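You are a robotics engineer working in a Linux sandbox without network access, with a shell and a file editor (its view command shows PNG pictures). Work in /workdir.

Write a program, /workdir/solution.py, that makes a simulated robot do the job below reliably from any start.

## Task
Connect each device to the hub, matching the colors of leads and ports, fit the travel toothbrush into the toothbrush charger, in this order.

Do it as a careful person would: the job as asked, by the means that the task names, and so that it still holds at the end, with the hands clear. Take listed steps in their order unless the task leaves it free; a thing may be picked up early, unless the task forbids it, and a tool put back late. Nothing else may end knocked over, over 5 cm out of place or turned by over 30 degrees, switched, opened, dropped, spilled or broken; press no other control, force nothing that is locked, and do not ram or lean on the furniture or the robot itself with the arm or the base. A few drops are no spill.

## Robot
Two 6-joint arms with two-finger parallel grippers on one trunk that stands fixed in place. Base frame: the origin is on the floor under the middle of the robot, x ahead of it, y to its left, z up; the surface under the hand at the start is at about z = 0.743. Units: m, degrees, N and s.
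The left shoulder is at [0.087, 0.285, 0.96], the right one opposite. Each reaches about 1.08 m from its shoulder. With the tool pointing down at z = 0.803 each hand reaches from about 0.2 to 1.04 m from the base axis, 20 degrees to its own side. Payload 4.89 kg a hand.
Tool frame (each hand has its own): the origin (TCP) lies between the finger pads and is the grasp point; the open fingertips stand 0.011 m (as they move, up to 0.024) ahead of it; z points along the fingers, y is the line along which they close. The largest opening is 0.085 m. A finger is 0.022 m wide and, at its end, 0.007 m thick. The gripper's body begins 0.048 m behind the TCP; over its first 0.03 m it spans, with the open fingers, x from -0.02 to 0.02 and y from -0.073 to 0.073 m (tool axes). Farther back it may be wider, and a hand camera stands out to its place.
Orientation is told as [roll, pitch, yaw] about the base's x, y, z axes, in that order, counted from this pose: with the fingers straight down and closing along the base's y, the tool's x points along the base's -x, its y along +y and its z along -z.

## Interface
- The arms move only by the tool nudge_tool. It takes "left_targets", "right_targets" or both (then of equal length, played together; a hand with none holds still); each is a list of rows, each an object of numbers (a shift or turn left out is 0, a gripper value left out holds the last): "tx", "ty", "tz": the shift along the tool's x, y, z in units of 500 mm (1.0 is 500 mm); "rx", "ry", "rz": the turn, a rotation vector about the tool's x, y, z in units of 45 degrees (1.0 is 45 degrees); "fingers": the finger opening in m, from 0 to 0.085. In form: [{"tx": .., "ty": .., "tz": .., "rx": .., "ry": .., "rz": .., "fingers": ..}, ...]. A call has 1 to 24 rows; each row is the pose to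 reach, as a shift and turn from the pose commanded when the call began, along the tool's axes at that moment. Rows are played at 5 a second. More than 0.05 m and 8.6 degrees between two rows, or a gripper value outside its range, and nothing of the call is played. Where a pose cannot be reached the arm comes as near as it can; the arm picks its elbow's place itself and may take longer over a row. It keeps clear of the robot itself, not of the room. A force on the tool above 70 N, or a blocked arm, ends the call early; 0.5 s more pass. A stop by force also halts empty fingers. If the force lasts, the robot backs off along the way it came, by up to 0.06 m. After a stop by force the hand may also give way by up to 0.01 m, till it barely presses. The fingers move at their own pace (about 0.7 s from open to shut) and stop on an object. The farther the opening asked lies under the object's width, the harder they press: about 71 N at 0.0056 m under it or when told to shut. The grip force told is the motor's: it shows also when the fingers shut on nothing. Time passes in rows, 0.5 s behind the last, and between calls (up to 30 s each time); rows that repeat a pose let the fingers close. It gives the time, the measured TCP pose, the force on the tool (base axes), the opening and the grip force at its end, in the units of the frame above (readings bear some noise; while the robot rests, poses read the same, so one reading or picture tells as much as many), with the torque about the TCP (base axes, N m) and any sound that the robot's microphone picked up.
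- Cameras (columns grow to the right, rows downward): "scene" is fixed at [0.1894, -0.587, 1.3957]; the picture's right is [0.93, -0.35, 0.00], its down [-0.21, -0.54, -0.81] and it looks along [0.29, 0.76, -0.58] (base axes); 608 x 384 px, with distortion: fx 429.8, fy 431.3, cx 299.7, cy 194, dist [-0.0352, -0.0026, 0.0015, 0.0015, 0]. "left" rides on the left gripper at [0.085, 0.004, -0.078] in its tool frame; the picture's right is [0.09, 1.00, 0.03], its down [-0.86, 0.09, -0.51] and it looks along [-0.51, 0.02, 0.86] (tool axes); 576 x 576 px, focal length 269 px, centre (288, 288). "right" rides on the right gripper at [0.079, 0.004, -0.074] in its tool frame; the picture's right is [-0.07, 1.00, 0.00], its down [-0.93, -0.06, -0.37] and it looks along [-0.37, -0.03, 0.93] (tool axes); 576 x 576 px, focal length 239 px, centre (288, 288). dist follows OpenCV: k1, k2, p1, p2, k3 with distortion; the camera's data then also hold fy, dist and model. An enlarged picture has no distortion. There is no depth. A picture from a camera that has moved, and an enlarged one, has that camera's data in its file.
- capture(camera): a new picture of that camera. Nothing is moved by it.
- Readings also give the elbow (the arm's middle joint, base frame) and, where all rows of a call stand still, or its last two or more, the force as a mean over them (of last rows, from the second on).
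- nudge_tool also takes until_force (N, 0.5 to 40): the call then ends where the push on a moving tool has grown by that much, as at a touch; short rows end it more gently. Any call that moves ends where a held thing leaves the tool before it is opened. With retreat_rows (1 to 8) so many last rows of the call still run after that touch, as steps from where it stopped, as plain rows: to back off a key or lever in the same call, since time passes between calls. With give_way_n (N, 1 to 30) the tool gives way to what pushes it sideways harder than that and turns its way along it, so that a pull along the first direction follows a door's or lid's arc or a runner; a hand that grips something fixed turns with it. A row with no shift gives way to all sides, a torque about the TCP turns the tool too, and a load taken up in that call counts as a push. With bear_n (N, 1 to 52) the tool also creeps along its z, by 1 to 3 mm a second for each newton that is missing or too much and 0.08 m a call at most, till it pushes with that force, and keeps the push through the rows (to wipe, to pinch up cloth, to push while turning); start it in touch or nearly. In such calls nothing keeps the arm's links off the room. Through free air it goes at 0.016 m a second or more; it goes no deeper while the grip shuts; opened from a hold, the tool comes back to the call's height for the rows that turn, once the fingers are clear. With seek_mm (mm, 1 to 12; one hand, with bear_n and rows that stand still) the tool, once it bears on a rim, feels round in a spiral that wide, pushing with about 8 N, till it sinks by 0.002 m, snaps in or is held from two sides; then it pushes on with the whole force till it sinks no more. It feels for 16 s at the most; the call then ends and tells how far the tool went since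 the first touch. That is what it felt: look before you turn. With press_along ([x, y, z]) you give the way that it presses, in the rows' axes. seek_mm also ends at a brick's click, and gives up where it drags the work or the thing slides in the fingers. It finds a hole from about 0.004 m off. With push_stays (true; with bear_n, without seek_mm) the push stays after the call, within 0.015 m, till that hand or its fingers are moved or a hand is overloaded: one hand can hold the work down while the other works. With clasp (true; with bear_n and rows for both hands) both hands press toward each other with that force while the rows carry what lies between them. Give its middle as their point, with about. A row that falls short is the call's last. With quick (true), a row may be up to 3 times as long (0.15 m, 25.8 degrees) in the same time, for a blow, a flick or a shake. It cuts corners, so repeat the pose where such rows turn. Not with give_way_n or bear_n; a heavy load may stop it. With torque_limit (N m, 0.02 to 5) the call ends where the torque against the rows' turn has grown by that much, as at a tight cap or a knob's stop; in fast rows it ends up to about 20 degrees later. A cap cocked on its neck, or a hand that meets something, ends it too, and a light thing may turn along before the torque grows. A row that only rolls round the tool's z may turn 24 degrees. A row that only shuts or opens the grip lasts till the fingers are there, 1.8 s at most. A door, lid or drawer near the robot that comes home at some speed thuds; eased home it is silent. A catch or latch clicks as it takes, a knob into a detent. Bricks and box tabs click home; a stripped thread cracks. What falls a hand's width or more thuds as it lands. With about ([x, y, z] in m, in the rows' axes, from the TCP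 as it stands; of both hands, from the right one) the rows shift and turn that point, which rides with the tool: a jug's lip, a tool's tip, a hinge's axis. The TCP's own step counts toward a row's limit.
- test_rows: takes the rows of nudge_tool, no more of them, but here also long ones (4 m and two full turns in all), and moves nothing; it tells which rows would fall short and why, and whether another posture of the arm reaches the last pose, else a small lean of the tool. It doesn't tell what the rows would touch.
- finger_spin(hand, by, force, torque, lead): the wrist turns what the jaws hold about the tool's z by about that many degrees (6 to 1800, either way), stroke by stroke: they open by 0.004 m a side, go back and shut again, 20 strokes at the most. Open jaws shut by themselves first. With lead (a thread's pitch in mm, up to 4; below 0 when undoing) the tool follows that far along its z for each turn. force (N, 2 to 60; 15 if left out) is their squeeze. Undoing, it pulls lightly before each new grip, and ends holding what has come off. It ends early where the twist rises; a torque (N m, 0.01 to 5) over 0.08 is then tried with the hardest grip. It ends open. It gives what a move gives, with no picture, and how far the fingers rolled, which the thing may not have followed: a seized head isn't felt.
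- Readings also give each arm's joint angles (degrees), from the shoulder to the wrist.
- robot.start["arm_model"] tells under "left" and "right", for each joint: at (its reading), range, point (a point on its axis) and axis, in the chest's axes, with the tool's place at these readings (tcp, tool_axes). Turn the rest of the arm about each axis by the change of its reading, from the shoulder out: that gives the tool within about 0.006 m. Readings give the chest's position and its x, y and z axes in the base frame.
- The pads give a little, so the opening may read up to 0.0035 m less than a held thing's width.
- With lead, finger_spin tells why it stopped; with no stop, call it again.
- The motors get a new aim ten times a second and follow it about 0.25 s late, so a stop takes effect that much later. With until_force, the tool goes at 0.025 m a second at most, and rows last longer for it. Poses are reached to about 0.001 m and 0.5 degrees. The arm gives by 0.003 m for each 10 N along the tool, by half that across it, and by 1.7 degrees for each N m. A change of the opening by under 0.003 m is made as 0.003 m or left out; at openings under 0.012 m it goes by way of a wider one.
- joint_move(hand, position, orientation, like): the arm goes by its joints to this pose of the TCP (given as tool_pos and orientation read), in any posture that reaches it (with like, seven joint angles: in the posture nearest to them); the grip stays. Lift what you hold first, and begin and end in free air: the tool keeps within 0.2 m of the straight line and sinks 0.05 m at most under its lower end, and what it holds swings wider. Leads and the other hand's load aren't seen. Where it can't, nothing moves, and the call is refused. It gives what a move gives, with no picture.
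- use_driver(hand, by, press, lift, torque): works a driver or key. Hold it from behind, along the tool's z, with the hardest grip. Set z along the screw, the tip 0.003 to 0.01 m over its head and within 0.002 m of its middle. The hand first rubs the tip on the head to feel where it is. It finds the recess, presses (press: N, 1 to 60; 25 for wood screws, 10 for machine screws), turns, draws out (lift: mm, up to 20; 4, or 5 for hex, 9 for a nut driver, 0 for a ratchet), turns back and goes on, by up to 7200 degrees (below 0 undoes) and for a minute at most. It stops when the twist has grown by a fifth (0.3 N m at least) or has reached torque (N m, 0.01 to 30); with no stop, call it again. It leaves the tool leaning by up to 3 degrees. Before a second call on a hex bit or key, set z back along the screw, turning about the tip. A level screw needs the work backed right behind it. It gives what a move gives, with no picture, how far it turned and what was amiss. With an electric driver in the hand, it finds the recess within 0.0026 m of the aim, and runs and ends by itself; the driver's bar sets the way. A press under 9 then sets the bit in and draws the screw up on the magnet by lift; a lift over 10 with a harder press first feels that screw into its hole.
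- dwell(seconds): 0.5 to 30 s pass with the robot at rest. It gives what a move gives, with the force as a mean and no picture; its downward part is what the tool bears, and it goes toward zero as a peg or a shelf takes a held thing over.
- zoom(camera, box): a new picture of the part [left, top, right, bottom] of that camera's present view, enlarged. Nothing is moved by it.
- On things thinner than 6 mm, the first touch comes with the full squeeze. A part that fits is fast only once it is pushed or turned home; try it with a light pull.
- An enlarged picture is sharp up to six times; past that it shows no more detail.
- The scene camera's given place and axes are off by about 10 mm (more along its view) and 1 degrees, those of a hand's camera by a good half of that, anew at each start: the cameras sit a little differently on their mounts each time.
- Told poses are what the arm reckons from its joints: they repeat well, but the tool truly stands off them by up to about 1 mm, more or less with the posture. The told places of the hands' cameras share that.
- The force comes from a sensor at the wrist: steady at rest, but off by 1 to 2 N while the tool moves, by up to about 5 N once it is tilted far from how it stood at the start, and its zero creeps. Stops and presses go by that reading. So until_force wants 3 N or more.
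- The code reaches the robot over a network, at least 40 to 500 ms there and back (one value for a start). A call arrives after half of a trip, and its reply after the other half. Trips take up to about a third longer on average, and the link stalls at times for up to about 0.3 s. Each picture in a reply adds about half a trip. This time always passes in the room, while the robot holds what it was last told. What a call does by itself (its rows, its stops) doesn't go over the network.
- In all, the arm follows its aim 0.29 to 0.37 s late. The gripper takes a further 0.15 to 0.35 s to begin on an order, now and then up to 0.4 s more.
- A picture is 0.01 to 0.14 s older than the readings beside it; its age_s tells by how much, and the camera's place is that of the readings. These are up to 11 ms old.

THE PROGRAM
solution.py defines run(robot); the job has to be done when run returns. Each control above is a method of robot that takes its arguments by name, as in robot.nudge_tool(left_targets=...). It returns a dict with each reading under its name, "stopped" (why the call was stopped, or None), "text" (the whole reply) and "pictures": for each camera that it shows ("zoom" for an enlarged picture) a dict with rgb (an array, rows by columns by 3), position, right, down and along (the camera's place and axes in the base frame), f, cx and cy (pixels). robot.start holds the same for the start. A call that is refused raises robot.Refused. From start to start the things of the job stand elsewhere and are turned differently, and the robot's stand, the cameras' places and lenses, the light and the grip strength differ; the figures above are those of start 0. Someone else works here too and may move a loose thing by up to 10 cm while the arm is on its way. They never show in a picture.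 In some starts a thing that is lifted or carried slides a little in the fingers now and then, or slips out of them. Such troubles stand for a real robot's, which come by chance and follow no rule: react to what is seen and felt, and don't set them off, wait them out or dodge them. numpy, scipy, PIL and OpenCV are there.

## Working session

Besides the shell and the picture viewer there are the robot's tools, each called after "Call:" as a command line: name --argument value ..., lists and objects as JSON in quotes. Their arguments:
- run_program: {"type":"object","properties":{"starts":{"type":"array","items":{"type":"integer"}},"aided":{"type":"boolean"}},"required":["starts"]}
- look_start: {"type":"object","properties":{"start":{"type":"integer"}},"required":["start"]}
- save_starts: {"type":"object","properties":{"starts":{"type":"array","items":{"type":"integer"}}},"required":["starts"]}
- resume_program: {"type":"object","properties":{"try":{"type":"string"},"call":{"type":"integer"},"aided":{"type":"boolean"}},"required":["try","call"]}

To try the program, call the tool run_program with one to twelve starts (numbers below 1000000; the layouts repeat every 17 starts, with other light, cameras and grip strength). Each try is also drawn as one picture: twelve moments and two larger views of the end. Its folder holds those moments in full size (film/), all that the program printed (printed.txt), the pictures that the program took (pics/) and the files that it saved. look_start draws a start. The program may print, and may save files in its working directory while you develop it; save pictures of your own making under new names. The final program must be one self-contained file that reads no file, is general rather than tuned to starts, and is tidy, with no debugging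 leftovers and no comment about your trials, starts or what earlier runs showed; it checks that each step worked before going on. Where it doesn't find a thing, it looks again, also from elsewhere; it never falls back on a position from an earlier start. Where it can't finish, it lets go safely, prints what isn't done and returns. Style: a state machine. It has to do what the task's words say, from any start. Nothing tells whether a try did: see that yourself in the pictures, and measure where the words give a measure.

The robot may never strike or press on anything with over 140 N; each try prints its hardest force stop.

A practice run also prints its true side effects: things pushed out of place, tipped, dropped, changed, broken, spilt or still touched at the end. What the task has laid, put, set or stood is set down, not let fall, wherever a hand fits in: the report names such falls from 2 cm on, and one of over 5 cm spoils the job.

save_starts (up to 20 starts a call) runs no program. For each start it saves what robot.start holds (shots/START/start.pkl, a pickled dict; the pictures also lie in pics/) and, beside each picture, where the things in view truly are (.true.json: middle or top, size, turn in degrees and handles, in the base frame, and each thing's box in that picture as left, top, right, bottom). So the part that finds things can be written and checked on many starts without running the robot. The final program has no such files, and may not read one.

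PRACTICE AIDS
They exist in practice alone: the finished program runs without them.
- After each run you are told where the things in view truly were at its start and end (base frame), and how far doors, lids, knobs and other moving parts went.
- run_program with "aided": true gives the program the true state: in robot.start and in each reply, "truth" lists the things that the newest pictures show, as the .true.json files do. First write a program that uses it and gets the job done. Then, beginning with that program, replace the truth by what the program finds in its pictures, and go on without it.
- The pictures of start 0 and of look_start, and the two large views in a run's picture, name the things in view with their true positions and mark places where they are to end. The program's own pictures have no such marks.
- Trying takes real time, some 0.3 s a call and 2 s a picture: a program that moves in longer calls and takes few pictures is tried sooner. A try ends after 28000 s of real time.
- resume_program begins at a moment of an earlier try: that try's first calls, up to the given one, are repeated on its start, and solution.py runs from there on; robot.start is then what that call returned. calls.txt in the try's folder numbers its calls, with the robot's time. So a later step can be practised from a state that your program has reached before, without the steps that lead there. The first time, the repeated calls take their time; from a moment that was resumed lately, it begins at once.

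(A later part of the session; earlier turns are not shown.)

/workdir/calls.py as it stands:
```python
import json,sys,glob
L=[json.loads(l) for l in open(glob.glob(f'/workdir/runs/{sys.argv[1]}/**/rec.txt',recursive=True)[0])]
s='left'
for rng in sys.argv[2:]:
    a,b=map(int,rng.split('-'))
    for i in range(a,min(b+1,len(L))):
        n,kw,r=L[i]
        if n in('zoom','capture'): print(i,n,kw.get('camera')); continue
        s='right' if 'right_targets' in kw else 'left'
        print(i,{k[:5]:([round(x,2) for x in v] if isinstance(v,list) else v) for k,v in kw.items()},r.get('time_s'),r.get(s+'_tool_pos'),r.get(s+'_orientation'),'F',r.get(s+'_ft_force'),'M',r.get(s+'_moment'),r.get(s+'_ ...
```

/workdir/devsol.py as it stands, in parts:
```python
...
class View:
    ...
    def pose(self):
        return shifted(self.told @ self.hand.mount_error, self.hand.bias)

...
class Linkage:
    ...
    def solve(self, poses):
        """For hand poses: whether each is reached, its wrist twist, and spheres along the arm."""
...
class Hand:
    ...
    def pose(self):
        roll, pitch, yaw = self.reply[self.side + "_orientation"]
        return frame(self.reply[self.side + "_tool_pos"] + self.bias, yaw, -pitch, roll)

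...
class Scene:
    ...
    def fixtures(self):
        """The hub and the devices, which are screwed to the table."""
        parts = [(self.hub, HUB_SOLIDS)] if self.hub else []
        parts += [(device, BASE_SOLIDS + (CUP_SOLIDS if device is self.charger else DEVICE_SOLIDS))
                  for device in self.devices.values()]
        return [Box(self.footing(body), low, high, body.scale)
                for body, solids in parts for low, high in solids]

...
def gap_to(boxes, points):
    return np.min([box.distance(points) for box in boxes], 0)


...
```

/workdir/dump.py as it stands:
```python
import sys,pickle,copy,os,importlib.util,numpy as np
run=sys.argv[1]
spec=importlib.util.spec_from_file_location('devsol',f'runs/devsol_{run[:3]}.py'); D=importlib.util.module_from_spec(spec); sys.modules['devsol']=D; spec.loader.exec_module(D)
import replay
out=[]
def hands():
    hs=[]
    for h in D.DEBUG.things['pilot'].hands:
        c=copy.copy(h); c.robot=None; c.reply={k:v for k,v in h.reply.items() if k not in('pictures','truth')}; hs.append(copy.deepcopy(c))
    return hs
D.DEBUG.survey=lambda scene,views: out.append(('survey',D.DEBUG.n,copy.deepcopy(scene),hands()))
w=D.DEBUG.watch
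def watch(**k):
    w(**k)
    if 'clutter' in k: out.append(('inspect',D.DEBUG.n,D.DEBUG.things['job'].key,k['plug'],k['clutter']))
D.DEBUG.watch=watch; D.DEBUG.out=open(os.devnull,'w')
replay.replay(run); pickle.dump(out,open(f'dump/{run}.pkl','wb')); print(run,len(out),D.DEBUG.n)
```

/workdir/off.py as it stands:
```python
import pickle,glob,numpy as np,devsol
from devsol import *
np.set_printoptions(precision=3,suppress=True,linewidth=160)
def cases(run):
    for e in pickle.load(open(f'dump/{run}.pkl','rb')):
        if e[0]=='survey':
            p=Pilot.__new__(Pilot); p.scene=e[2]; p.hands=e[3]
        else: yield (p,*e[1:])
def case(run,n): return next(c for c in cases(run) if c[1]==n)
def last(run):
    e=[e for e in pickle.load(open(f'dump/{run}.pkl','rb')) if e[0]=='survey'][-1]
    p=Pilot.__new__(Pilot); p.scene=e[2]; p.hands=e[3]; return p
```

```bash
cd /workdir && (for r in 25 31; do python3 dump.py 016_start$r; done >/dev/null 2>&1 &) ; (for r in 18 29 10; do python3 dump.py 016_start$r; done >/dev/null 2>&1 &); ./lg 016_start25 80 440 'miss|brush|pushed|stopped|port|snap|regauge|carry route|hover|== PICK' | cut -c1-220 | sed -E 's/survey.*gf: (\([^)]*\)).*/survey gf \1/'
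```

```text
[87] grip right [-8.7,0.0,6.8] [0.0,52.0,0.0] open 0.05508 run 0 direct True cost 0 gap 0.01282
[92] == PARK_BRUSH 
[115] inspect (blue round) <[560.0,-104.9,745.4] [-21.1,-0.4,2.1] sc 0.952 sup 0.86> ERR [-2.0,1.1,-0.6] -0
[115] grip right [-10.3,-0.0,21.6] [-0.0,25.4,0.0] open 0.02438 run 0 direct True cost 0 gap 0.06936
[144] inspect (blue flat) <[571.8,112.5,745.3] [40.9,-0.1,-2.0] sc 0.912 sup 0.91> ERR [-2.2,1.5,-0.7] -0
[144] grip right [-10.2,0.0,22.0] [-0.0,25.1,0.0] open 0.0275 run 0 direct True cost 0 gap 0.06273
[172] inspect (green flat) <[540.3,-100.4,752.7] [155.7,-6.2,93.7] sc 0.925 sup 0.16> ERR [-28.7,-316.4,6.7] 137
[172] !! SETBACK PICK_PLUG the green flat plug is not where it was seen
[189] inspect (green flat) <[530.3,-96.6,752.4] [158.5,1.7,102.3] sc 0.924 sup 0.21> ERR [-38.7,-312.6,6.4] 140
[189] !! SETBACK PICK_PLUG the green flat plug is not where it was seen
[206] inspect (green round) <[567.7,215.5,746.5] [16.6,-0.9,49.4] sc 0.935 sup 0.50> ERR [23.7,310.5,-0.5] 34 tilt 86
[206] grip left [-10.5,-0.0,21.7] [0.0,25.9,-0.0] open 0.02415 run 0 direct True cost 0 gap 0.08632
[211] closed 0.0157 for 0.01215 force [0.7,0.9,0.9] [-0.0,-0.1,0.2] [-0.4,0.0,0.0]
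[212] !! SETBACK PICK_PLUG the fingers did not close on the thing alone
[231] inspect (green round) <[568.2,214.6,745.7] [14.8,-2.5,10.7] sc 0.938 sup 0.51> ERR [24.2,309.6,-1.3] 32 tilt 86
[231] grip right [-14.1,0.0,21.3] [0.0,27.5,-0.0] open 0.02419 run 0 direct True cost 2.5 gap 0.08916
[237] closed 0.0159 for 0.01219 force [0.0,1.3,0.4] [0.5,0.1,0.1] [-0.0,0.3,-0.0]
[238] !! SETBACK PICK_PLUG the fingers did not close on the thing alone
[256] inspect (orange flat) <[351.0,-122.0,745.0] [-2.0,-0.3,2.4] sc 0.920 sup 0.85> ERR [-2.0,1.0,-1.0] 0
[256] grip right [-2.2,0.0,20.4] [-0.0,5.3,0.0] open 0.02764 run 0 direct True cost 2 gap 0.03529
[285] inspect (orange round) <[470.1,-391.5,745.3] [-83.2,-1.1,0.5] sc 0.960 sup 0.91> ERR [-1.9,0.5,-0.7] -0
[285] grip right [-10.5,0.0,21.5] [-0.0,26.1,0.0] open 0.02448 run 0 direct True cost 0 gap 0.08621
[292] INJECT drop (orange round)
[294] !! SETBACK CARRY_PLUG injected drop
[314] inspect (green flat) <[541.3,-95.1,746.1] [161.4,4.2,71.3] sc 0.925 sup 0.34> ERR [-28.7,-309.1,0.1] 144
[314] !! SETBACK PICK_PLUG the green flat plug is not where it was seen
[331] inspect (orange round) <[546.7,-17.9,746.3] [-3.0,-0.1,0.9] sc 0.957 sup 0.90> ERR [-2.3,0.1,0.3] 0
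[331] grip left [-10.2,0.0,21.7] [0.0,25.1,-0.0] open 0.02444 run 0 direct True cost 0 gap 0.09389
[338] INJECT drop (orange round)
[340] !! SETBACK CARRY_PLUG injected drop
[361] inspect (green round) <[541.9,-95.0,745.5] [-19.0,-6.1,27.7] sc 0.943 sup 0.61> ERR [-2.1,-0.0,-1.5] -1 tilt 88
[361] grip left [-12.4,0.0,20.6] [0.0,31.1,-0.0] open 0.02426 run 0 direct True cost 4.28 gap 0.08879
[368] !! SETBACK CARRY_PLUG the thing was held up on its way
[369] == LAY_PLUG (green round)
[384] inspect (orange round) <[590.2,226.9,753.4] [1.7,-24.1,54.4] sc 0.960 sup 0.88> ERR [-1.8,-0.1,-0.6] -150 tilt 66
[384] grip left [-16.1,-0.0,15.6] [0.0,49.1,-0.0] open 0.02449 run 0.01826 direct True cost 3.753 gap 0.04665
[390] closed 0.0175 for 0.01249 force [0.5,0.6,0.0] [0.3,0.2,-0.1] [-0.5,-0.3,-0.1]
[391] !! SETBACK PICK_PLUG the fingers did not close on the thing alone
[410] inspect (green round) <[524.8,-39.9,746.5] [-0.3,-3.6,1.4] sc 0.944 sup 0.75> ERR [-2.2,0.1,-0.5] 1 tilt 87
[410] grip left [-14.5,0.0,21.1] [0.0,28.6,0.0] open 0.02428 run -0.03393 direct True cost 5.559 gap 0.09402
[419] !! SETBACK CARRY_PLUG the thing slipped out of the fingers
[440] inspect (green flat) <[563.4,214.9,746.2] [-12.5,0.3,1.1] sc 0.912 sup 0.85> ERR [-1.6,-0.1,0.2] 0
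[440] grip left [-13.0,0.0,25.0] [0.0,24.7,0.0] open 0.02751 run 0 direct True cost 4.331 gap 0.09655
```

```bash
cd /workdir && python3 calls.py 016_start25 413-420 | cut -c1-220; for r in 25 31 18 10 29; do echo "--- $r"; n=$(grep -m1 "INJECT drop tooth" runs/016_start$r/log.txt | sed -E 's/\[([0-9]+).*/\1/'); ./lg 016_start$r $n 999 'miss|pushed|port|survey|ends|CHECK|PICK_BRUSH $|ERR|injected' | cut -c1-135; done
```

```text
413 zoom left
414 {'left_': 10, 'until': 5.0} 1029.0 [0.4772, -0.0395, 0.7686] [-0.1, -25.2, -0.4] F [0.2, 0.7, 0.7] M [-0.12, 0.1, -0.04] 0.0243 
415 {'left_': 11, 'until': 5.0} 1031.9 [0.5123, -0.04, 0.769] [0.3, -24.8, -0.5] F [0.7, 0.3, 0.9] M [-0.07, 0.17, -0.03] 0.0243 
416 {'left_': 2} 1033.6 [0.5123, -0.04, 0.7678] [0.3, -24.8, -0.5] F [0.5, 0.0, 1.1] M [-0.02, 0.13, 0.0] 0.0127 
417 {'left_': 17, 'until': 6.5} 1042.0 [0.5219, 0.0365, 0.8116] [-0.4, -28.4, -2.0] F [0.1, 0.4, -0.1] M [-0.08, 0.04, -0.02] 0.0127 
418 {'left_': 16, 'until': 6.5} 1048.9 [0.6138, 0.1087, 0.7964] [0.2, -28.9, -5.3] F [0.3, 0.6, 0.2] M [-0.09, 0.09, -0.04] 0.0 stopped in row 14 (left hand): the held thing left the tool; the commanded pose is now the m
419 {'left_': 2} 1050.0 [0.6137, 0.1087, 0.7964] [0.2, -28.9, -5.3] F [0.2, 0.3, 0.6] M [-0.05, 0.09, -0.03] 0.0 
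420 {'left_': 2} 1051.1 [0.6137, 0.1087, 0.7964] [0.2, -28.9, -5.3] F [0.0, 0.4, 0.4] M [-0.07, 0.05, -0.02] 0.0 
--- 25
[544] INJECT drop toothbrush
[556]    brush <[591.0,111.8,903.6] [-5.3,0.1,-0.0] sc 0.943 sup 0.04>
[556]    leaning brush <[581.1,122.1,889.1] [-0.0,-23.4,0.7] sc 0.946 sup 0.17>
[564]    brush <[451.9,161.0,754.9] [-35.2,-87.9,-5.3] sc 0.947 sup 0.79>
[582] grip left [-11.8,0.0,9.2] [0.0,52.0,0.0] open 0.05527 run 0 direct True cost 0.4 gap 0.01386
[587] hover [-1.2,-0.5,-1.3] [-0.0,0.1,-0.0] 0.9877
[589] == SEAT_BRUSH 
[589] carry route (0) gap -1
[589] !! SETBACK SEAT_BRUSH there is no clear way to carry the thing
[590] == PARK_BRUSH 
[590] carry route (0) gap -1
[590] !! SETBACK PARK_BRUSH there is no clear way to carry the thing
[592]    >> stopped in row 3 (left hand): force
[602]    brush <[452.0,161.0,754.6] [-26.2,-87.7,-176.1] sc 0.949 sup 0.70>
[620] grip left [-11.8,0.0,22.5] [0.0,52.0,0.0] open 0.05534 run 0 direct True cost 1.2 gap 0.01387
[625] hover [-1.2,-0.4,-1.6] [-0.0,0.2,-0.0] 0.9865
[627] == SEAT_BRUSH 
[627] carry route (0) gap -1
[627] !! SETBACK SEAT_BRUSH there is no clear way to carry the thing
[628] == PARK_BRUSH 
[628] carry route (0) gap -1
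[628] !! SETBACK PARK_BRUSH there is no clear way to carry the thing
[630]    >> stopped in row 3 (left hand): force
[640]    brush <[452.1,160.8,754.8] [-30.0,-87.7,-179.3] sc 0.955 sup 0.69>
[658] == FINISH 
[658] cpu 188.5
--- 31
[416] INJECT drop toothbrush
[417]    >> heard: thud
[427]    brush <[521.7,-149.1,952.8] [6.1,0.2,0.1] sc 0.933 sup 0.04>
[427]    leaning brush <[629.8,-152.6,755.4] [91.7,-85.5,-72.3] sc 0.927 sup 0.87>
[445] grip right [-12.4,0.0,26.7] [0.0,42.0,0.0] open 0.05471 run 0 direct True cost 4.358 gap 0.01301
[448] hover [-2.0,0.5,1.0] [-0.0,1.1,-0.4] 0.9327
[450] == SEAT_BRUSH 
[450] carry route (8) gap 0.00374
[452] INJECT drop toothbrush
[453]    >> heard: thud,thud
[465]    brush <[631.4,-148.6,1038.9] [-15.4,-75.0,13.1] sc 0.928 sup 0.03>
[465]    leaning brush <[631.4,-148.6,1038.9] [-15.4,-75.0,13.1] sc 0.928 sup 0.03>
[472]    brush <[542.7,99.6,754.6] [-13.0,-87.6,-177.1] sc 0.927 sup 0.13>
[472]    leaning brush <[549.3,89.9,760.3] [-2.2,-52.3,-7.2] sc 0.930 sup 0.27>
[480]    brush <[825.6,-191.8,755.5] [50.6,-89.8,61.3] sc 0.933 sup 0.85>
[498] grip right [-17.9,0.0,4.8] [0.0,75.0,0.0] open 0.05487 run 0 direct True cost 3.1 gap 0.01386
[501] hover [-1.0,0.5,-0.1] [-0.2,-0.0,-0.5] 0.9557
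[503] == SEAT_BRUSH 
[503] carry route (6) gap -0.02973
[503] !! SETBACK SEAT_BRUSH there is no clear way to carry the thing
[504] == PARK_BRUSH 
[504] carry route (4) gap -0.001445
[504] !! SETBACK PARK_BRUSH there is no clear way to carry the thing
[506]    >> stopped in row 4 (right hand): force
[515]    brush <[824.9,-193.9,755.3] [114.2,-89.6,124.6] sc 0.932 sup 0.89>
[533] grip right [-14.5,0.0,16.9] [0.0,75.0,0.0] open 0.05485 run 0 direct True cost 3.5 gap 0.01384
[536] hover [-1.1,0.1,0.1] [-0.2,0.3,-0.1] 0.9553
[538] == SEAT_BRUSH 
[538] carry route (2) gap -0.0301
[538] !! SETBACK SEAT_BRUSH there is no clear way to carry the thing
[539] == PARK_BRUSH 
[539] carry route (4) gap 0.001922
[542] regauge [-0.0,0.4,0.2] [0.0,0.6,-0.1] 0.8354
[543]    >> the right forearm leant on something,up to 78 N
[543]    >> hardest press of base,trunk or arm so far: 76 N
[543]    >> stops so far: 1
[543]    >> stopped in row 22 (right hand): the arm was blocked (forearm on something outside); the commanded pose is now the measured 
[544]    >> hardest press of base,trunk or arm so far: 76 N
[544]    >> stops so far: 1
[544] !! SETBACK PARK_BRUSH the thing was held up on its way
[545]    >> hardest press of base,trunk or arm so far: 76 N
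[545]    >> stops so far: 1
[546]    >> the right forearm leant on something,up to 80 N
[546]    >> hardest press of base,trunk or arm so far: 80 N
[546]    >> stops so far: 2
[546]    >> stopped in row 21 (right hand): the arm was blocked (forearm on something outside); the commanded pose is now the measured 
[547]    >> the right forearm leant on something,up to 40 N
[547]    >> hardest press of base,trunk or arm so far: 80 N
[547]    >> stops so far: 2
[548]    >> the right forearm leant on something,up to 12 N
[548]    >> hardest press of base,trunk or arm so far: 80 N
[548]    >> stops so far: 2
[549]    >> hardest press of base,trunk or arm so far: 80 N
[549]    >> stops so far: 2
[551]    >> hardest press of base,trunk or arm so far: 80 N
[551]    >> stops so far: 2
[553]    >> hardest press of base,trunk or arm so far: 80 N
[553]    >> stops so far: 2
[554]    brush <[841.4,-205.4,831.5] [6.0,1.4,-0.1] sc 0.932 sup 0.00>
[554]    leaning brush <[903.6,-309.3,754.9] [-97.6,-84.7,-91.2] sc 0.931 sup 0.86>
[555]    >> hardest press of base,trunk or arm so far: 80 N
[555]    >> stops so far: 2
[557]    >> hardest press of base,trunk or arm so far: 80 N
[557]    >> stops so far: 2
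[560]    >> hardest press of base,trunk or arm so far: 80 N
[560]    >> stops so far: 2
[562]    >> hardest press of base,trunk or arm so far: 80 N
[562]    >> stops so far: 2
[564]    >> hardest press of base,trunk or arm so far: 80 N
[564]    >> stops so far: 2
[566]    >> hardest press of base,trunk or arm so far: 80 N
[566]    >> stops so far: 2
[568]    >> hardest press of base,trunk or arm so far: 80 N
[568]    >> stops so far: 2
[570]    >> hardest press of base,trunk or arm so far: 80 N
[570]    >> stops so far: 2
[571]    >> hardest press of base,trunk or arm so far: 80 N
[571]    >> stops so far: 2
[572] grip right [-14.6,0.0,-11.4] [180.0,52.0,180.0] open 0.05482 run 0 direct False cost 9.8 gap 0.01274
[573]    >> hardest press of base,trunk or arm so far: 80 N
[573]    >> stops so far: 2
[574]    >> hardest press of base,trunk or arm so far: 80 N
[574]    >> stops so far: 2
[575] hover [-0.3,0.6,-0.6] [0.0,-0.2,-0.2] 0.8603
[576]    >> hardest press of base,trunk or arm so far: 80 N
[576]    >> stops so far: 2
[577]    >> hardest press of base,trunk or arm so far: 80 N
[577]    >> stops so far: 2
[577] == PARK_BRUSH 
[577] carry route (0) gap -0.01134
[578]    >> hardest press of base,trunk or arm so far: 80 N
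[578]    >> stops so far: 2
[578]    >> stopped in row 12 (right hand): the held thing left the tool; the commanded pose is now the measured one
[579]    >> hardest press of base,trunk or arm so far: 80 N
[579]    >> stops so far: 2
[579] !! SETBACK PARK_BRUSH the thing slipped out of the fingers
[580]    >> hardest press of base,trunk or arm so far: 80 N
[580]    >> stops so far: 2
[581]    >> hardest press of base,trunk or arm so far: 80 N
[581]    >> stops so far: 2
[582]    >> hardest press of base,trunk or arm so far: 80 N
[582]    >> stops so far: 2
[583]    >> hardest press of base,trunk or arm so far: 80 N
[583]    >> stops so far: 2
[585]    >> hardest press of base,trunk or arm so far: 80 N
[585]    >> stops so far: 2
[587]    >> hardest press of base,trunk or arm so far: 80 N
[587]    >> stops so far: 2
[588]    brush <[841.6,-321.5,804.4] [67.9,-89.7,89.9] sc 0.931 sup 0.00>
[588]    leaning brush <[841.6,-321.5,804.4] [67.9,-89.7,89.9] sc 0.931 sup 0.00>
[589]    >> hardest press of base,trunk or arm so far: 80 N
[589]    >> stops so far: 2
[591]    >> hardest press of base,trunk or arm so far: 80 N
[591]    >> stops so far: 2
[593]    >> hardest press of base,trunk or arm so far: 80 N
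[593]    >> stops so far: 2
[595]    >> hardest press of base,trunk or arm so far: 80 N
[595]    >> stops so far: 2
[596]    brush <[793.6,-465.0,755.5] [-9.4,-89.9,-170.6] sc 0.936 sup 0.87>
[597]    >> hardest press of base,trunk or arm so far: 80 N
[597]    >> stops so far: 2
[598]    >> hardest press of base,trunk or arm so far: 80 N
[598]    >> stops so far: 2
[600]    >> hardest press of base,trunk or arm so far: 80 N
[600]    >> stops so far: 2
[603]    >> hardest press of base,trunk or arm so far: 80 N
[603]    >> stops so far: 2
[605]    >> hardest press of base,trunk or arm so far: 80 N
[605]    >> stops so far: 2
[607]    >> hardest press of base,trunk or arm so far: 80 N
[607]    >> stops so far: 2
[609]    >> hardest press of base,trunk or arm so far: 80 N
[609]    >> stops so far: 2
[611]    >> hardest press of base,trunk or arm so far: 80 N
[611]    >> stops so far: 2
[613]    >> hardest press of base,trunk or arm so far: 80 N
[613]    >> stops so far: 2
[614]    >> hardest press of base,trunk or arm so far: 80 N
[614]    >> stops so far: 2
[615] grip right [-16.3,0.0,8.7] [0.0,62.0,0.0] open 0.05495 run 0 direct True cost 1.8 gap 0.0139
[616]    >> hardest press of base,trunk or arm so far: 80 N
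[616]    >> stops so far: 2
[617]    >> hardest press of base,trunk or arm so far: 80 N
[617]    >> stops so far: 2
[618] hover [-0.7,0.4,0.0] [-0.1,-0.1,0.0] 0.9719
[619]    >> hardest press of base,trunk or arm so far: 80 N
[619]    >> stops so far: 2
[620]    >> hardest press of base,trunk or arm so far: 80 N
[620]    >> stops so far: 2
[620] == SEAT_BRUSH 
[620] carry route (4) gap 0.003069
[621]    >> hardest press of base,trunk or arm so far: 80 N
[621]    >> stops so far: 2
[622]    >> hardest press of base,trunk or arm so far: 80 N
[622]    >> stops so far: 2
[623]    >> hardest press of base,trunk or arm so far: 80 N
[623]    >> stops so far: 2
[624]    >> hardest press of base,trunk or arm so far: 80 N
[624]    >> stops so far: 2
[625] regauge [-0.2,0.4,-0.1] [0.0,-0.1,0.3] 0.6613
[626]    >> hardest press of base,trunk or arm so far: 80 N
[626]    >> stops so far: 2
[627]    >> hardest press of base,trunk or arm so far: 80 N
[627]    >> stops so far: 2
[627]    >> stopped in row 11 (right hand): force
[627]    lowered [0.05,0.54,19.45] [1.3,0.6,-0.8]
[628]    >> hardest press of base,trunk or arm so far: 80 N
[628]    >> stops so far: 2
[629]    >> hardest press of base,trunk or arm so far: 80 N
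[629]    >> stops so far: 2
[630]    >> hardest press of base,trunk or arm so far: 80 N
[630]    >> stops so far: 2
[631]    >> hardest press of base,trunk or arm so far: 80 N
[631]    >> stops so far: 2
[632]    >> hardest press of base,trunk or arm so far: 80 N
[632]    >> stops so far: 2
[633]    >> hardest press of base,trunk or arm so far: 80 N
[633]    >> stops so far: 2
[634]    >> hardest press of base,trunk or arm so far: 80 N
[634]    >> stops so far: 2
[636]    >> hardest press of base,trunk or arm so far: 80 N
[636]    >> stops so far: 2
[638]    >> hardest press of base,trunk or arm so far: 80 N
[638]    >> stops so far: 2
[639]    brush <[571.3,272.9,853.0] [6.3,0.2,0.1] sc 0.930 sup 0.64>
[639]    leaning brush <[571.3,272.9,853.0] [6.3,0.2,0.1] sc 0.930 sup 0.64>
[640]    >> hardest press of base,trunk or arm so far: 80 N
[640]    >> stops so far: 2
[642]    >> hardest press of base,trunk or arm so far: 80 N
[642]    >> stops so far: 2
[645]    >> hardest press of base,trunk or arm so far: 80 N
[645]    >> stops so far: 2
[647]    >> hardest press of base,trunk or arm so far: 80 N
[647]    >> stops so far: 2
[649]    >> hardest press of base,trunk or arm so far: 80 N
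[649]    >> stops so far: 2
[651]    >> hardest press of base,trunk or arm so far: 80 N
[651]    >> stops so far: 2
[653]    >> hardest press of base,trunk or arm so far: 80 N
[653]    >> stops so far: 2
[655]    >> hardest press of base,trunk or arm so far: 80 N
[655]    >> stops so far: 2
[656]    >> hardest press of base,trunk or arm so far: 80 N
[656]    >> stops so far: 2
[657] == FINISH 
[657] cpu 169.6
--- 18
[434] INJECT drop toothbrush
[435]    >> heard: thud
[445]    brush <[496.9,-152.5,951.1] [1.3,0.3,-0.2] sc 0.988 sup 0.02>
[445]    leaning brush <[605.6,-103.1,746.7] [-121.6,-85.9,-108.0] sc 0.970 sup 0.80>
[463] grip right [-14.6,0.0,65.7] [0.0,52.0,0.0] open 0.03673 run 0 direct False cost 8.8 gap 0.008975
[466] hover [-3.9,-0.3,1.2] [-0.1,0.9,-0.1] 0.9258
[466] !! SETBACK PICK_BRUSH the thing has been moved
[473]    brush <[605.4,-103.1,747.6] [-105.2,-86.1,-91.9] sc 0.991 sup 0.85>
[491] grip left [-14.5,0.0,59.4] [180.0,-75.0,-0.0] open 0.03692 run 0 direct False cost 13.51 gap 0.007253
[496] hover [-0.3,0.1,1.1] [-0.0,0.0,0.1] 0.9047
[498] == PARK_BRUSH 
[498] carry route (0) gap -0.03254
[498] !! SETBACK PARK_BRUSH there is no clear way to carry the thing
[499] == PARK_BRUSH 
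[499] carry route (0) gap -0.03252
[499] !! SETBACK PARK_BRUSH there is no clear way to carry the thing
[501]    >> stopped in row 3 (left hand): force
[511]    brush <[605.6,-101.5,747.5] [156.0,-89.5,170.5] sc 0.996 sup 0.84>
[529] grip right [-12.4,0.0,69.5] [0.0,42.0,0.0] open 0.03696 run 0 direct False cost 9.8 gap 0.009412
[532] hover [-0.5,-0.6,0.4] [-0.2,0.6,0.0] 0.9232
[534] == PARK_BRUSH 
[534] carry route (7) gap 0.005711
[536] INJECT drop toothbrush
[547]    brush <[485.0,-43.0,902.8] [-11.9,0.2,-0.0] sc 0.997 sup 0.03>
[547]    leaning brush <[560.1,-18.7,683.3] [-179.9,-21.1,-2.6] sc 0.996 sup 0.04>
[555]    brush <[556.8,-93.5,747.4] [-99.7,-89.7,-85.2] sc 0.992 sup 0.88>
[573] grip left [-14.1,0.0,-59.7] [180.0,70.0,180.0] open 0.03856 run 0 direct False cost 14.01 gap 0.004849
[577] hover [-0.5,0.4,-0.6] [0.0,-0.1,0.2] 0.8954
[579] == PARK_BRUSH 
[579] carry route (8) gap 0.002894
[583] regauge [-0.7,0.1,-1.0] [-0.0,-1.0,-0.0] 0.7569
[585]    >> stopped in row 13 (left hand): force
[594]    brush <[447.4,-327.8,747.2] [-169.0,-89.8,-129.8] sc 0.996 sup 0.81>
[612] grip right [-14.6,0.0,11.4] [0.0,52.0,0.0] open 0.05667 run 0 direct True cost 0.8 gap 0.01386
[615] hover [-1.1,-0.4,0.4] [-0.0,0.4,0.1] 0.9487
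[617] == SEAT_BRUSH 
[617] carry route (0) gap 0.009177
[621] regauge [-0.1,-0.7,0.0] [0.0,0.6,-0.1] 0.7355
[624]    >> stopped in row 11 (right hand): force
[624]    lowered [-0.0034,-0.8294,0.3363] [-0.8,0.6,0.3]
[636]    brush <[582.8,187.5,851.8] [1.3,-0.4,-0.0] sc 0.997 sup 0.82>
[654] == FINISH 
[654] cpu 173.1
--- 10
[358] INJECT drop toothbrush
[359]    >> heard: thud
[361] == PARK_BRUSH 
[361] carry route (1) gap 0.0486
[362] INJECT drop toothbrush
[373]    brush <[537.4,-225.6,953.8] [12.3,-0.1,-0.1] sc 0.966 sup 0.05>
[373]    leaning brush <[537.4,-225.6,953.8] [12.3,-0.1,-0.1] sc 0.966 sup 0.05>
[381]    brush <[463.8,-272.5,751.4] [85.4,-89.7,55.0] sc 0.976 sup 0.82>
[399] grip right [-16.3,0.0,8.7] [0.0,62.0,0.0] open 0.05611 run 0 direct True cost 1.8 gap 0.01384
[403] hover [-1.2,-0.1,-0.9] [-0.0,0.2,-0.0] 0.9769
[405] == SEAT_BRUSH 
[405] carry route (4) gap -1
[405] !! SETBACK SEAT_BRUSH there is no clear way to carry the thing
[406] == PARK_BRUSH 
[406] carry route (8) gap -1
[406] !! SETBACK PARK_BRUSH there is no clear way to carry the thing
[408]    >> stopped in row 3 (right hand): force
[416]    brush <[464.8,-272.3,751.6] [-148.6,-90.0,0.9] sc 0.976 sup 0.89>
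[434] grip left [-13.2,0.0,7.0] [0.0,62.0,0.0] open 0.05609 run 0 direct True cost 3.4 gap 0.0139
[439] hover [-1.4,-0.4,0.3] [-0.1,-0.2,0.1] 0.9705
[441] == SEAT_BRUSH 
[441] carry route (8) gap 0.0142
[444]    >> stopped in row 11 (left hand): force
[445] !! SETBACK SEAT_BRUSH the thing was held up on its way
[446] == PARK_BRUSH 
[446] carry route (0) gap 0.07754
[449] regauge [2.1,-0.4,-1.0] [0.0,1.8,-0.1] 0.5561
[451]    >> stopped in row 13 (left hand): force
[460]    brush <[461.1,-270.9,806.3] [-44.4,-0.1,-0.0] sc 0.972 sup 0.76>
[478] grip right [-8.7,0.0,20.4] [0.0,52.0,0.0] open 0.05598 run 0 direct True cost 1.289 gap 0.01167
[481] hover [-0.5,0.3,0.3] [0.0,-0.2,-0.1] 0.9146
[483] == SEAT_BRUSH 
[483] carry route (0) gap 0.0142
[486] regauge [0.1,0.1,0.0] [-0.0,-0.3,-0.1] 0.6787
[489]    >> stopped in row 12 (right hand): force
[489]    lowered [1.386,0.2961,-0.5325] [-1.6,0.4,1.7]
[501]    brush <[667.7,130.9,854.6] [-4.0,-0.0,-0.2] sc 0.978 sup 0.78>
[519] == FINISH 
[519] cpu 140
--- 29
[435] INJECT drop toothbrush
[436]    >> heard: thud
[446]    brush <[614.2,-174.6,920.3] [49.3,0.1,-0.1] sc 1.018 sup 0.01>
[446]    leaning brush <[732.0,-212.9,763.4] [95.4,-83.6,99.0] sc 1.021 sup 0.80>
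[464] grip right [-14.6,0.0,11.4] [0.0,52.0,0.0] open 0.0574 run 0 direct True cost 0.8 gap 0.01237
[467] hover [-1.3,0.2,0.3] [-0.0,1.1,-0.6] 0.9906
[469] == SEAT_BRUSH 
[469] carry route (1) gap 0.01318
[470]    >> stopped in row 4 (right hand): the held thing left the tool; the commanded pose is now the measured one
[470] INJECT drop toothbrush
[481]    brush <[737.9,-211.9,808.6] [-175.3,-89.5,-172.4] sc 1.021 sup 0.04>
[481]    leaning brush <[737.8,-210.3,763.4] [-94.7,-88.5,87.7] sc 1.022 sup 0.87>
[500] grip right [-11.8,0.0,23.5] [0.0,52.0,0.0] open 0.05743 run 0 direct True cost 1.2 gap 0.01353
[503] hover [-1.3,0.0,0.4] [-0.0,0.1,0.3] 0.9907
[505] == SEAT_BRUSH 
[505] carry route (1) gap -1
[505] !! SETBACK SEAT_BRUSH there is no clear way to carry the thing
[506] == PARK_BRUSH 
[506] carry route (0) gap 0.07919
[509] regauge [-0.2,-0.5,-0.3] [-0.0,0.6,0.2] 0.7683
[511]    >> stopped in row 14 (right hand): force
[519]    brush <[750.2,-212.7,820.4] [4.7,-0.1,-0.4] sc 1.017 sup 0.73>
[538] grip left [-8.7,0.0,6.8] [0.0,52.0,0.0] open 0.05729 run 0 direct True cost 2 gap 0.01382
[542] hover [-1.1,-0.6,0.6] [0.0,-0.3,-0.0] 0.964
[544] == SEAT_BRUSH 
[544] carry route (1) gap 0.01318
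[549] regauge [-0.9,-0.2,0.6] [0.0,0.5,-0.1] 0.7121
[552]    >> stopped in row 11 (left hand): force
[552]    lowered [0.1341,0.225,0.6338] [0.7,-1.3,-1.0]
[563]    brush <[671.6,348.4,869.7] [4.5,-0.1,-0.1] sc 1.017 sup 0.77>
[582] == FINISH 
[582] cpu 159.3
```

```bash
cd /workdir && sed -i 's/grep -Ev "cand|/grep -Ev "so far|cand|/' lg && python3 calls.py 016_start31 541-548 | cut -c1-120; python3 calls.py 016_start10 441-445 | cut -c1-120; ls dump | grep 016; cat > t9.py <<'E'
from off import *
p=last('016_start31'); s=p.scene; h=p.hands[1]
import json
recs=[json.loads(l) for l in open('runs/016_start31/rec.txt')]
for i in (543,546):
    h.reply=recs[i][2]; _,_,arm=h.linkage.solve(h.pose[None])
    print(i,'table',s.table,'z-table',(arm[0][:,2]-s.table).round(3),'gap',(gap_to(s.fixtures(),arm[0])).round(3))
print(h.linkage.__dict__)
E
python3 t9.py; ls runs/016_start31/film
```

```text
541 {'right': 20, 'until': 5.0} 1532.1 [0.8248, -0.2068, 0.8741] [-0.9, -74.9, 6.9] F [1.7, 0.0, -0.6] M [-0.08, 0.21, -
542 zoom right
543 {'right': 23, 'until': 5.0} 1538.7 [0.8259, -0.2075, 0.856] [0.1, -75.0, 6.0] F [1.5, -0.1, -1.4] M [-0.06, 0.09, -0
544 {'right': 2} 1540.1 [0.8259, -0.2076, 0.8558] [0.1, -75.0, 6.0] F [1.5, -0.1, -1.8] M [-0.06, 0.04, -0.1] 0.0264 har
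545 {'right': 2} 1541.3 [0.8259, -0.2076, 0.8558] [0.1, -75.0, 6.0] F [1.5, 0.0, -1.3] M [-0.07, 0.11, -0.12] 0.0264 har
546 {'right': 21, 'until': 3.5} 1546.2 [0.8255, -0.2074, 0.8471] [-0.2, -75.8, 6.2] F [1.4, -0.1, -0.9] M [-0.08, 0.17, 
547 {'right': 2} 1547.9 [0.8264, -0.2068, 0.846] [1.0, -75.5, 5.2] F [1.9, -0.3, 0.5] M [-0.08, 0.24, -0.06] 0.0552 the 
548 {'right': 20, 'until': 8.0} 1558.2 [0.7595, -0.2142, 1.0] [0.9, -75.4, 5.2] F [2.1, 0.0, 0.1] M [-0.08, 0.18, -0.11]
441 {'left_': 2} 1135.4 [0.4587, -0.2756, 0.765] [-0.3, 27.9, -149.7] F [0.6, 0.9, -0.1] M [-0.11, 0.03, -0.06] 0.0276 
442 {'left_': 21, 'until': 5.0} 1148.0 [0.4589, -0.2753, 1.05] [-0.3, 27.9, -149.7] F [0.3, 1.0, -1.6] M [-0.09, -0.02, 
443 {'left_': 21, 'until': 5.0} 1153.7 [0.4886, -0.2378, 1.0445] [0.2, -62.2, -139.7] F [-1.3, 0.6, 0.1] M [0.05, -0.23,
444 {'left_': 20, 'until': 5.0} 1160.6 [0.5491, -0.1037, 1.0446] [-0.1, -61.9, -90.0] F [-0.5, 3.6, -3.8] M [-0.63, -0.0
445 {'left_': 2} 1161.7 [0.5489, -0.1038, 1.0445] [-0.1, -61.8, -89.5] F [0.0, 3.5, -3.3] M [-0.57, -0.05, 0.09] 0.0276 
00_0s.png
01_55s.png
02_95s.png
03_152s.png
04_259s.png
05_420s.png
06_595s.png
07_824s.png
08_1041s.png
09_1293s.png
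10_1526s.png
11_1861s.pngTraceback (most recent call last):
  File "/workdir/t9.py", line 2, in <module>
    p=last('016_start31'); s=p.scene; h=p.hands[1]
  File "/workdir/off.py", line 11, in last
    e=[e for e in pickle.load(open(f'dump/{run}.pkl','rb')) if e[0]=='survey'][-1]
                              ~~~~^^^^^^^^^^^^^^^^^^^^^^^^
FileNotFoundError: [Errno 2] No such file or directory: 'dump/016_start31.pkl'
```

```bash
cd /workdir && for i in $(seq 100); do [ -f dump/016_start31.pkl ] && break; sleep 5; done; python3 t9.py; python3 -c "
import cv2
cv2.imwrite('v/t.png',cv2.imread('runs/016_start31/film/10_1526s.png'))"
```

```text
543 table 0.741504152371528 z-table [0.178 0.139 0.1   0.062 0.081 0.081 0.081 0.081 0.081 0.132 0.183 0.234 0.285 0.336 0.387 0.438] gap [0.105 0.109 0.113 0.118 0.115 0.162 0.211 0.261 0.242 0.248 0.256 0.272 0.297 0.33  0.369 0.412]
546 table 0.741504152371528 z-table [0.165 0.127 0.088 0.049 0.069 0.069 0.069 0.069 0.069 0.12  0.171 0.223 0.274 0.326 0.377 0.428] gap [0.105 0.108 0.112 0.116 0.116 0.162 0.211 0.261 0.241 0.247 0.255 0.268 0.291 0.323 0.36  0.402]
{'base': array([ 0.06, -0.42,  0.96]), 'hand_length': np.float64(0.24196279999999998), 'offset': np.float64(0.13400101187190402), 'upper': np.float64(0.4249917008809405), 'fore': np.float64(0.3919976809902979), 'wrist_length': np.float64(0.0999536982440292)}
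```

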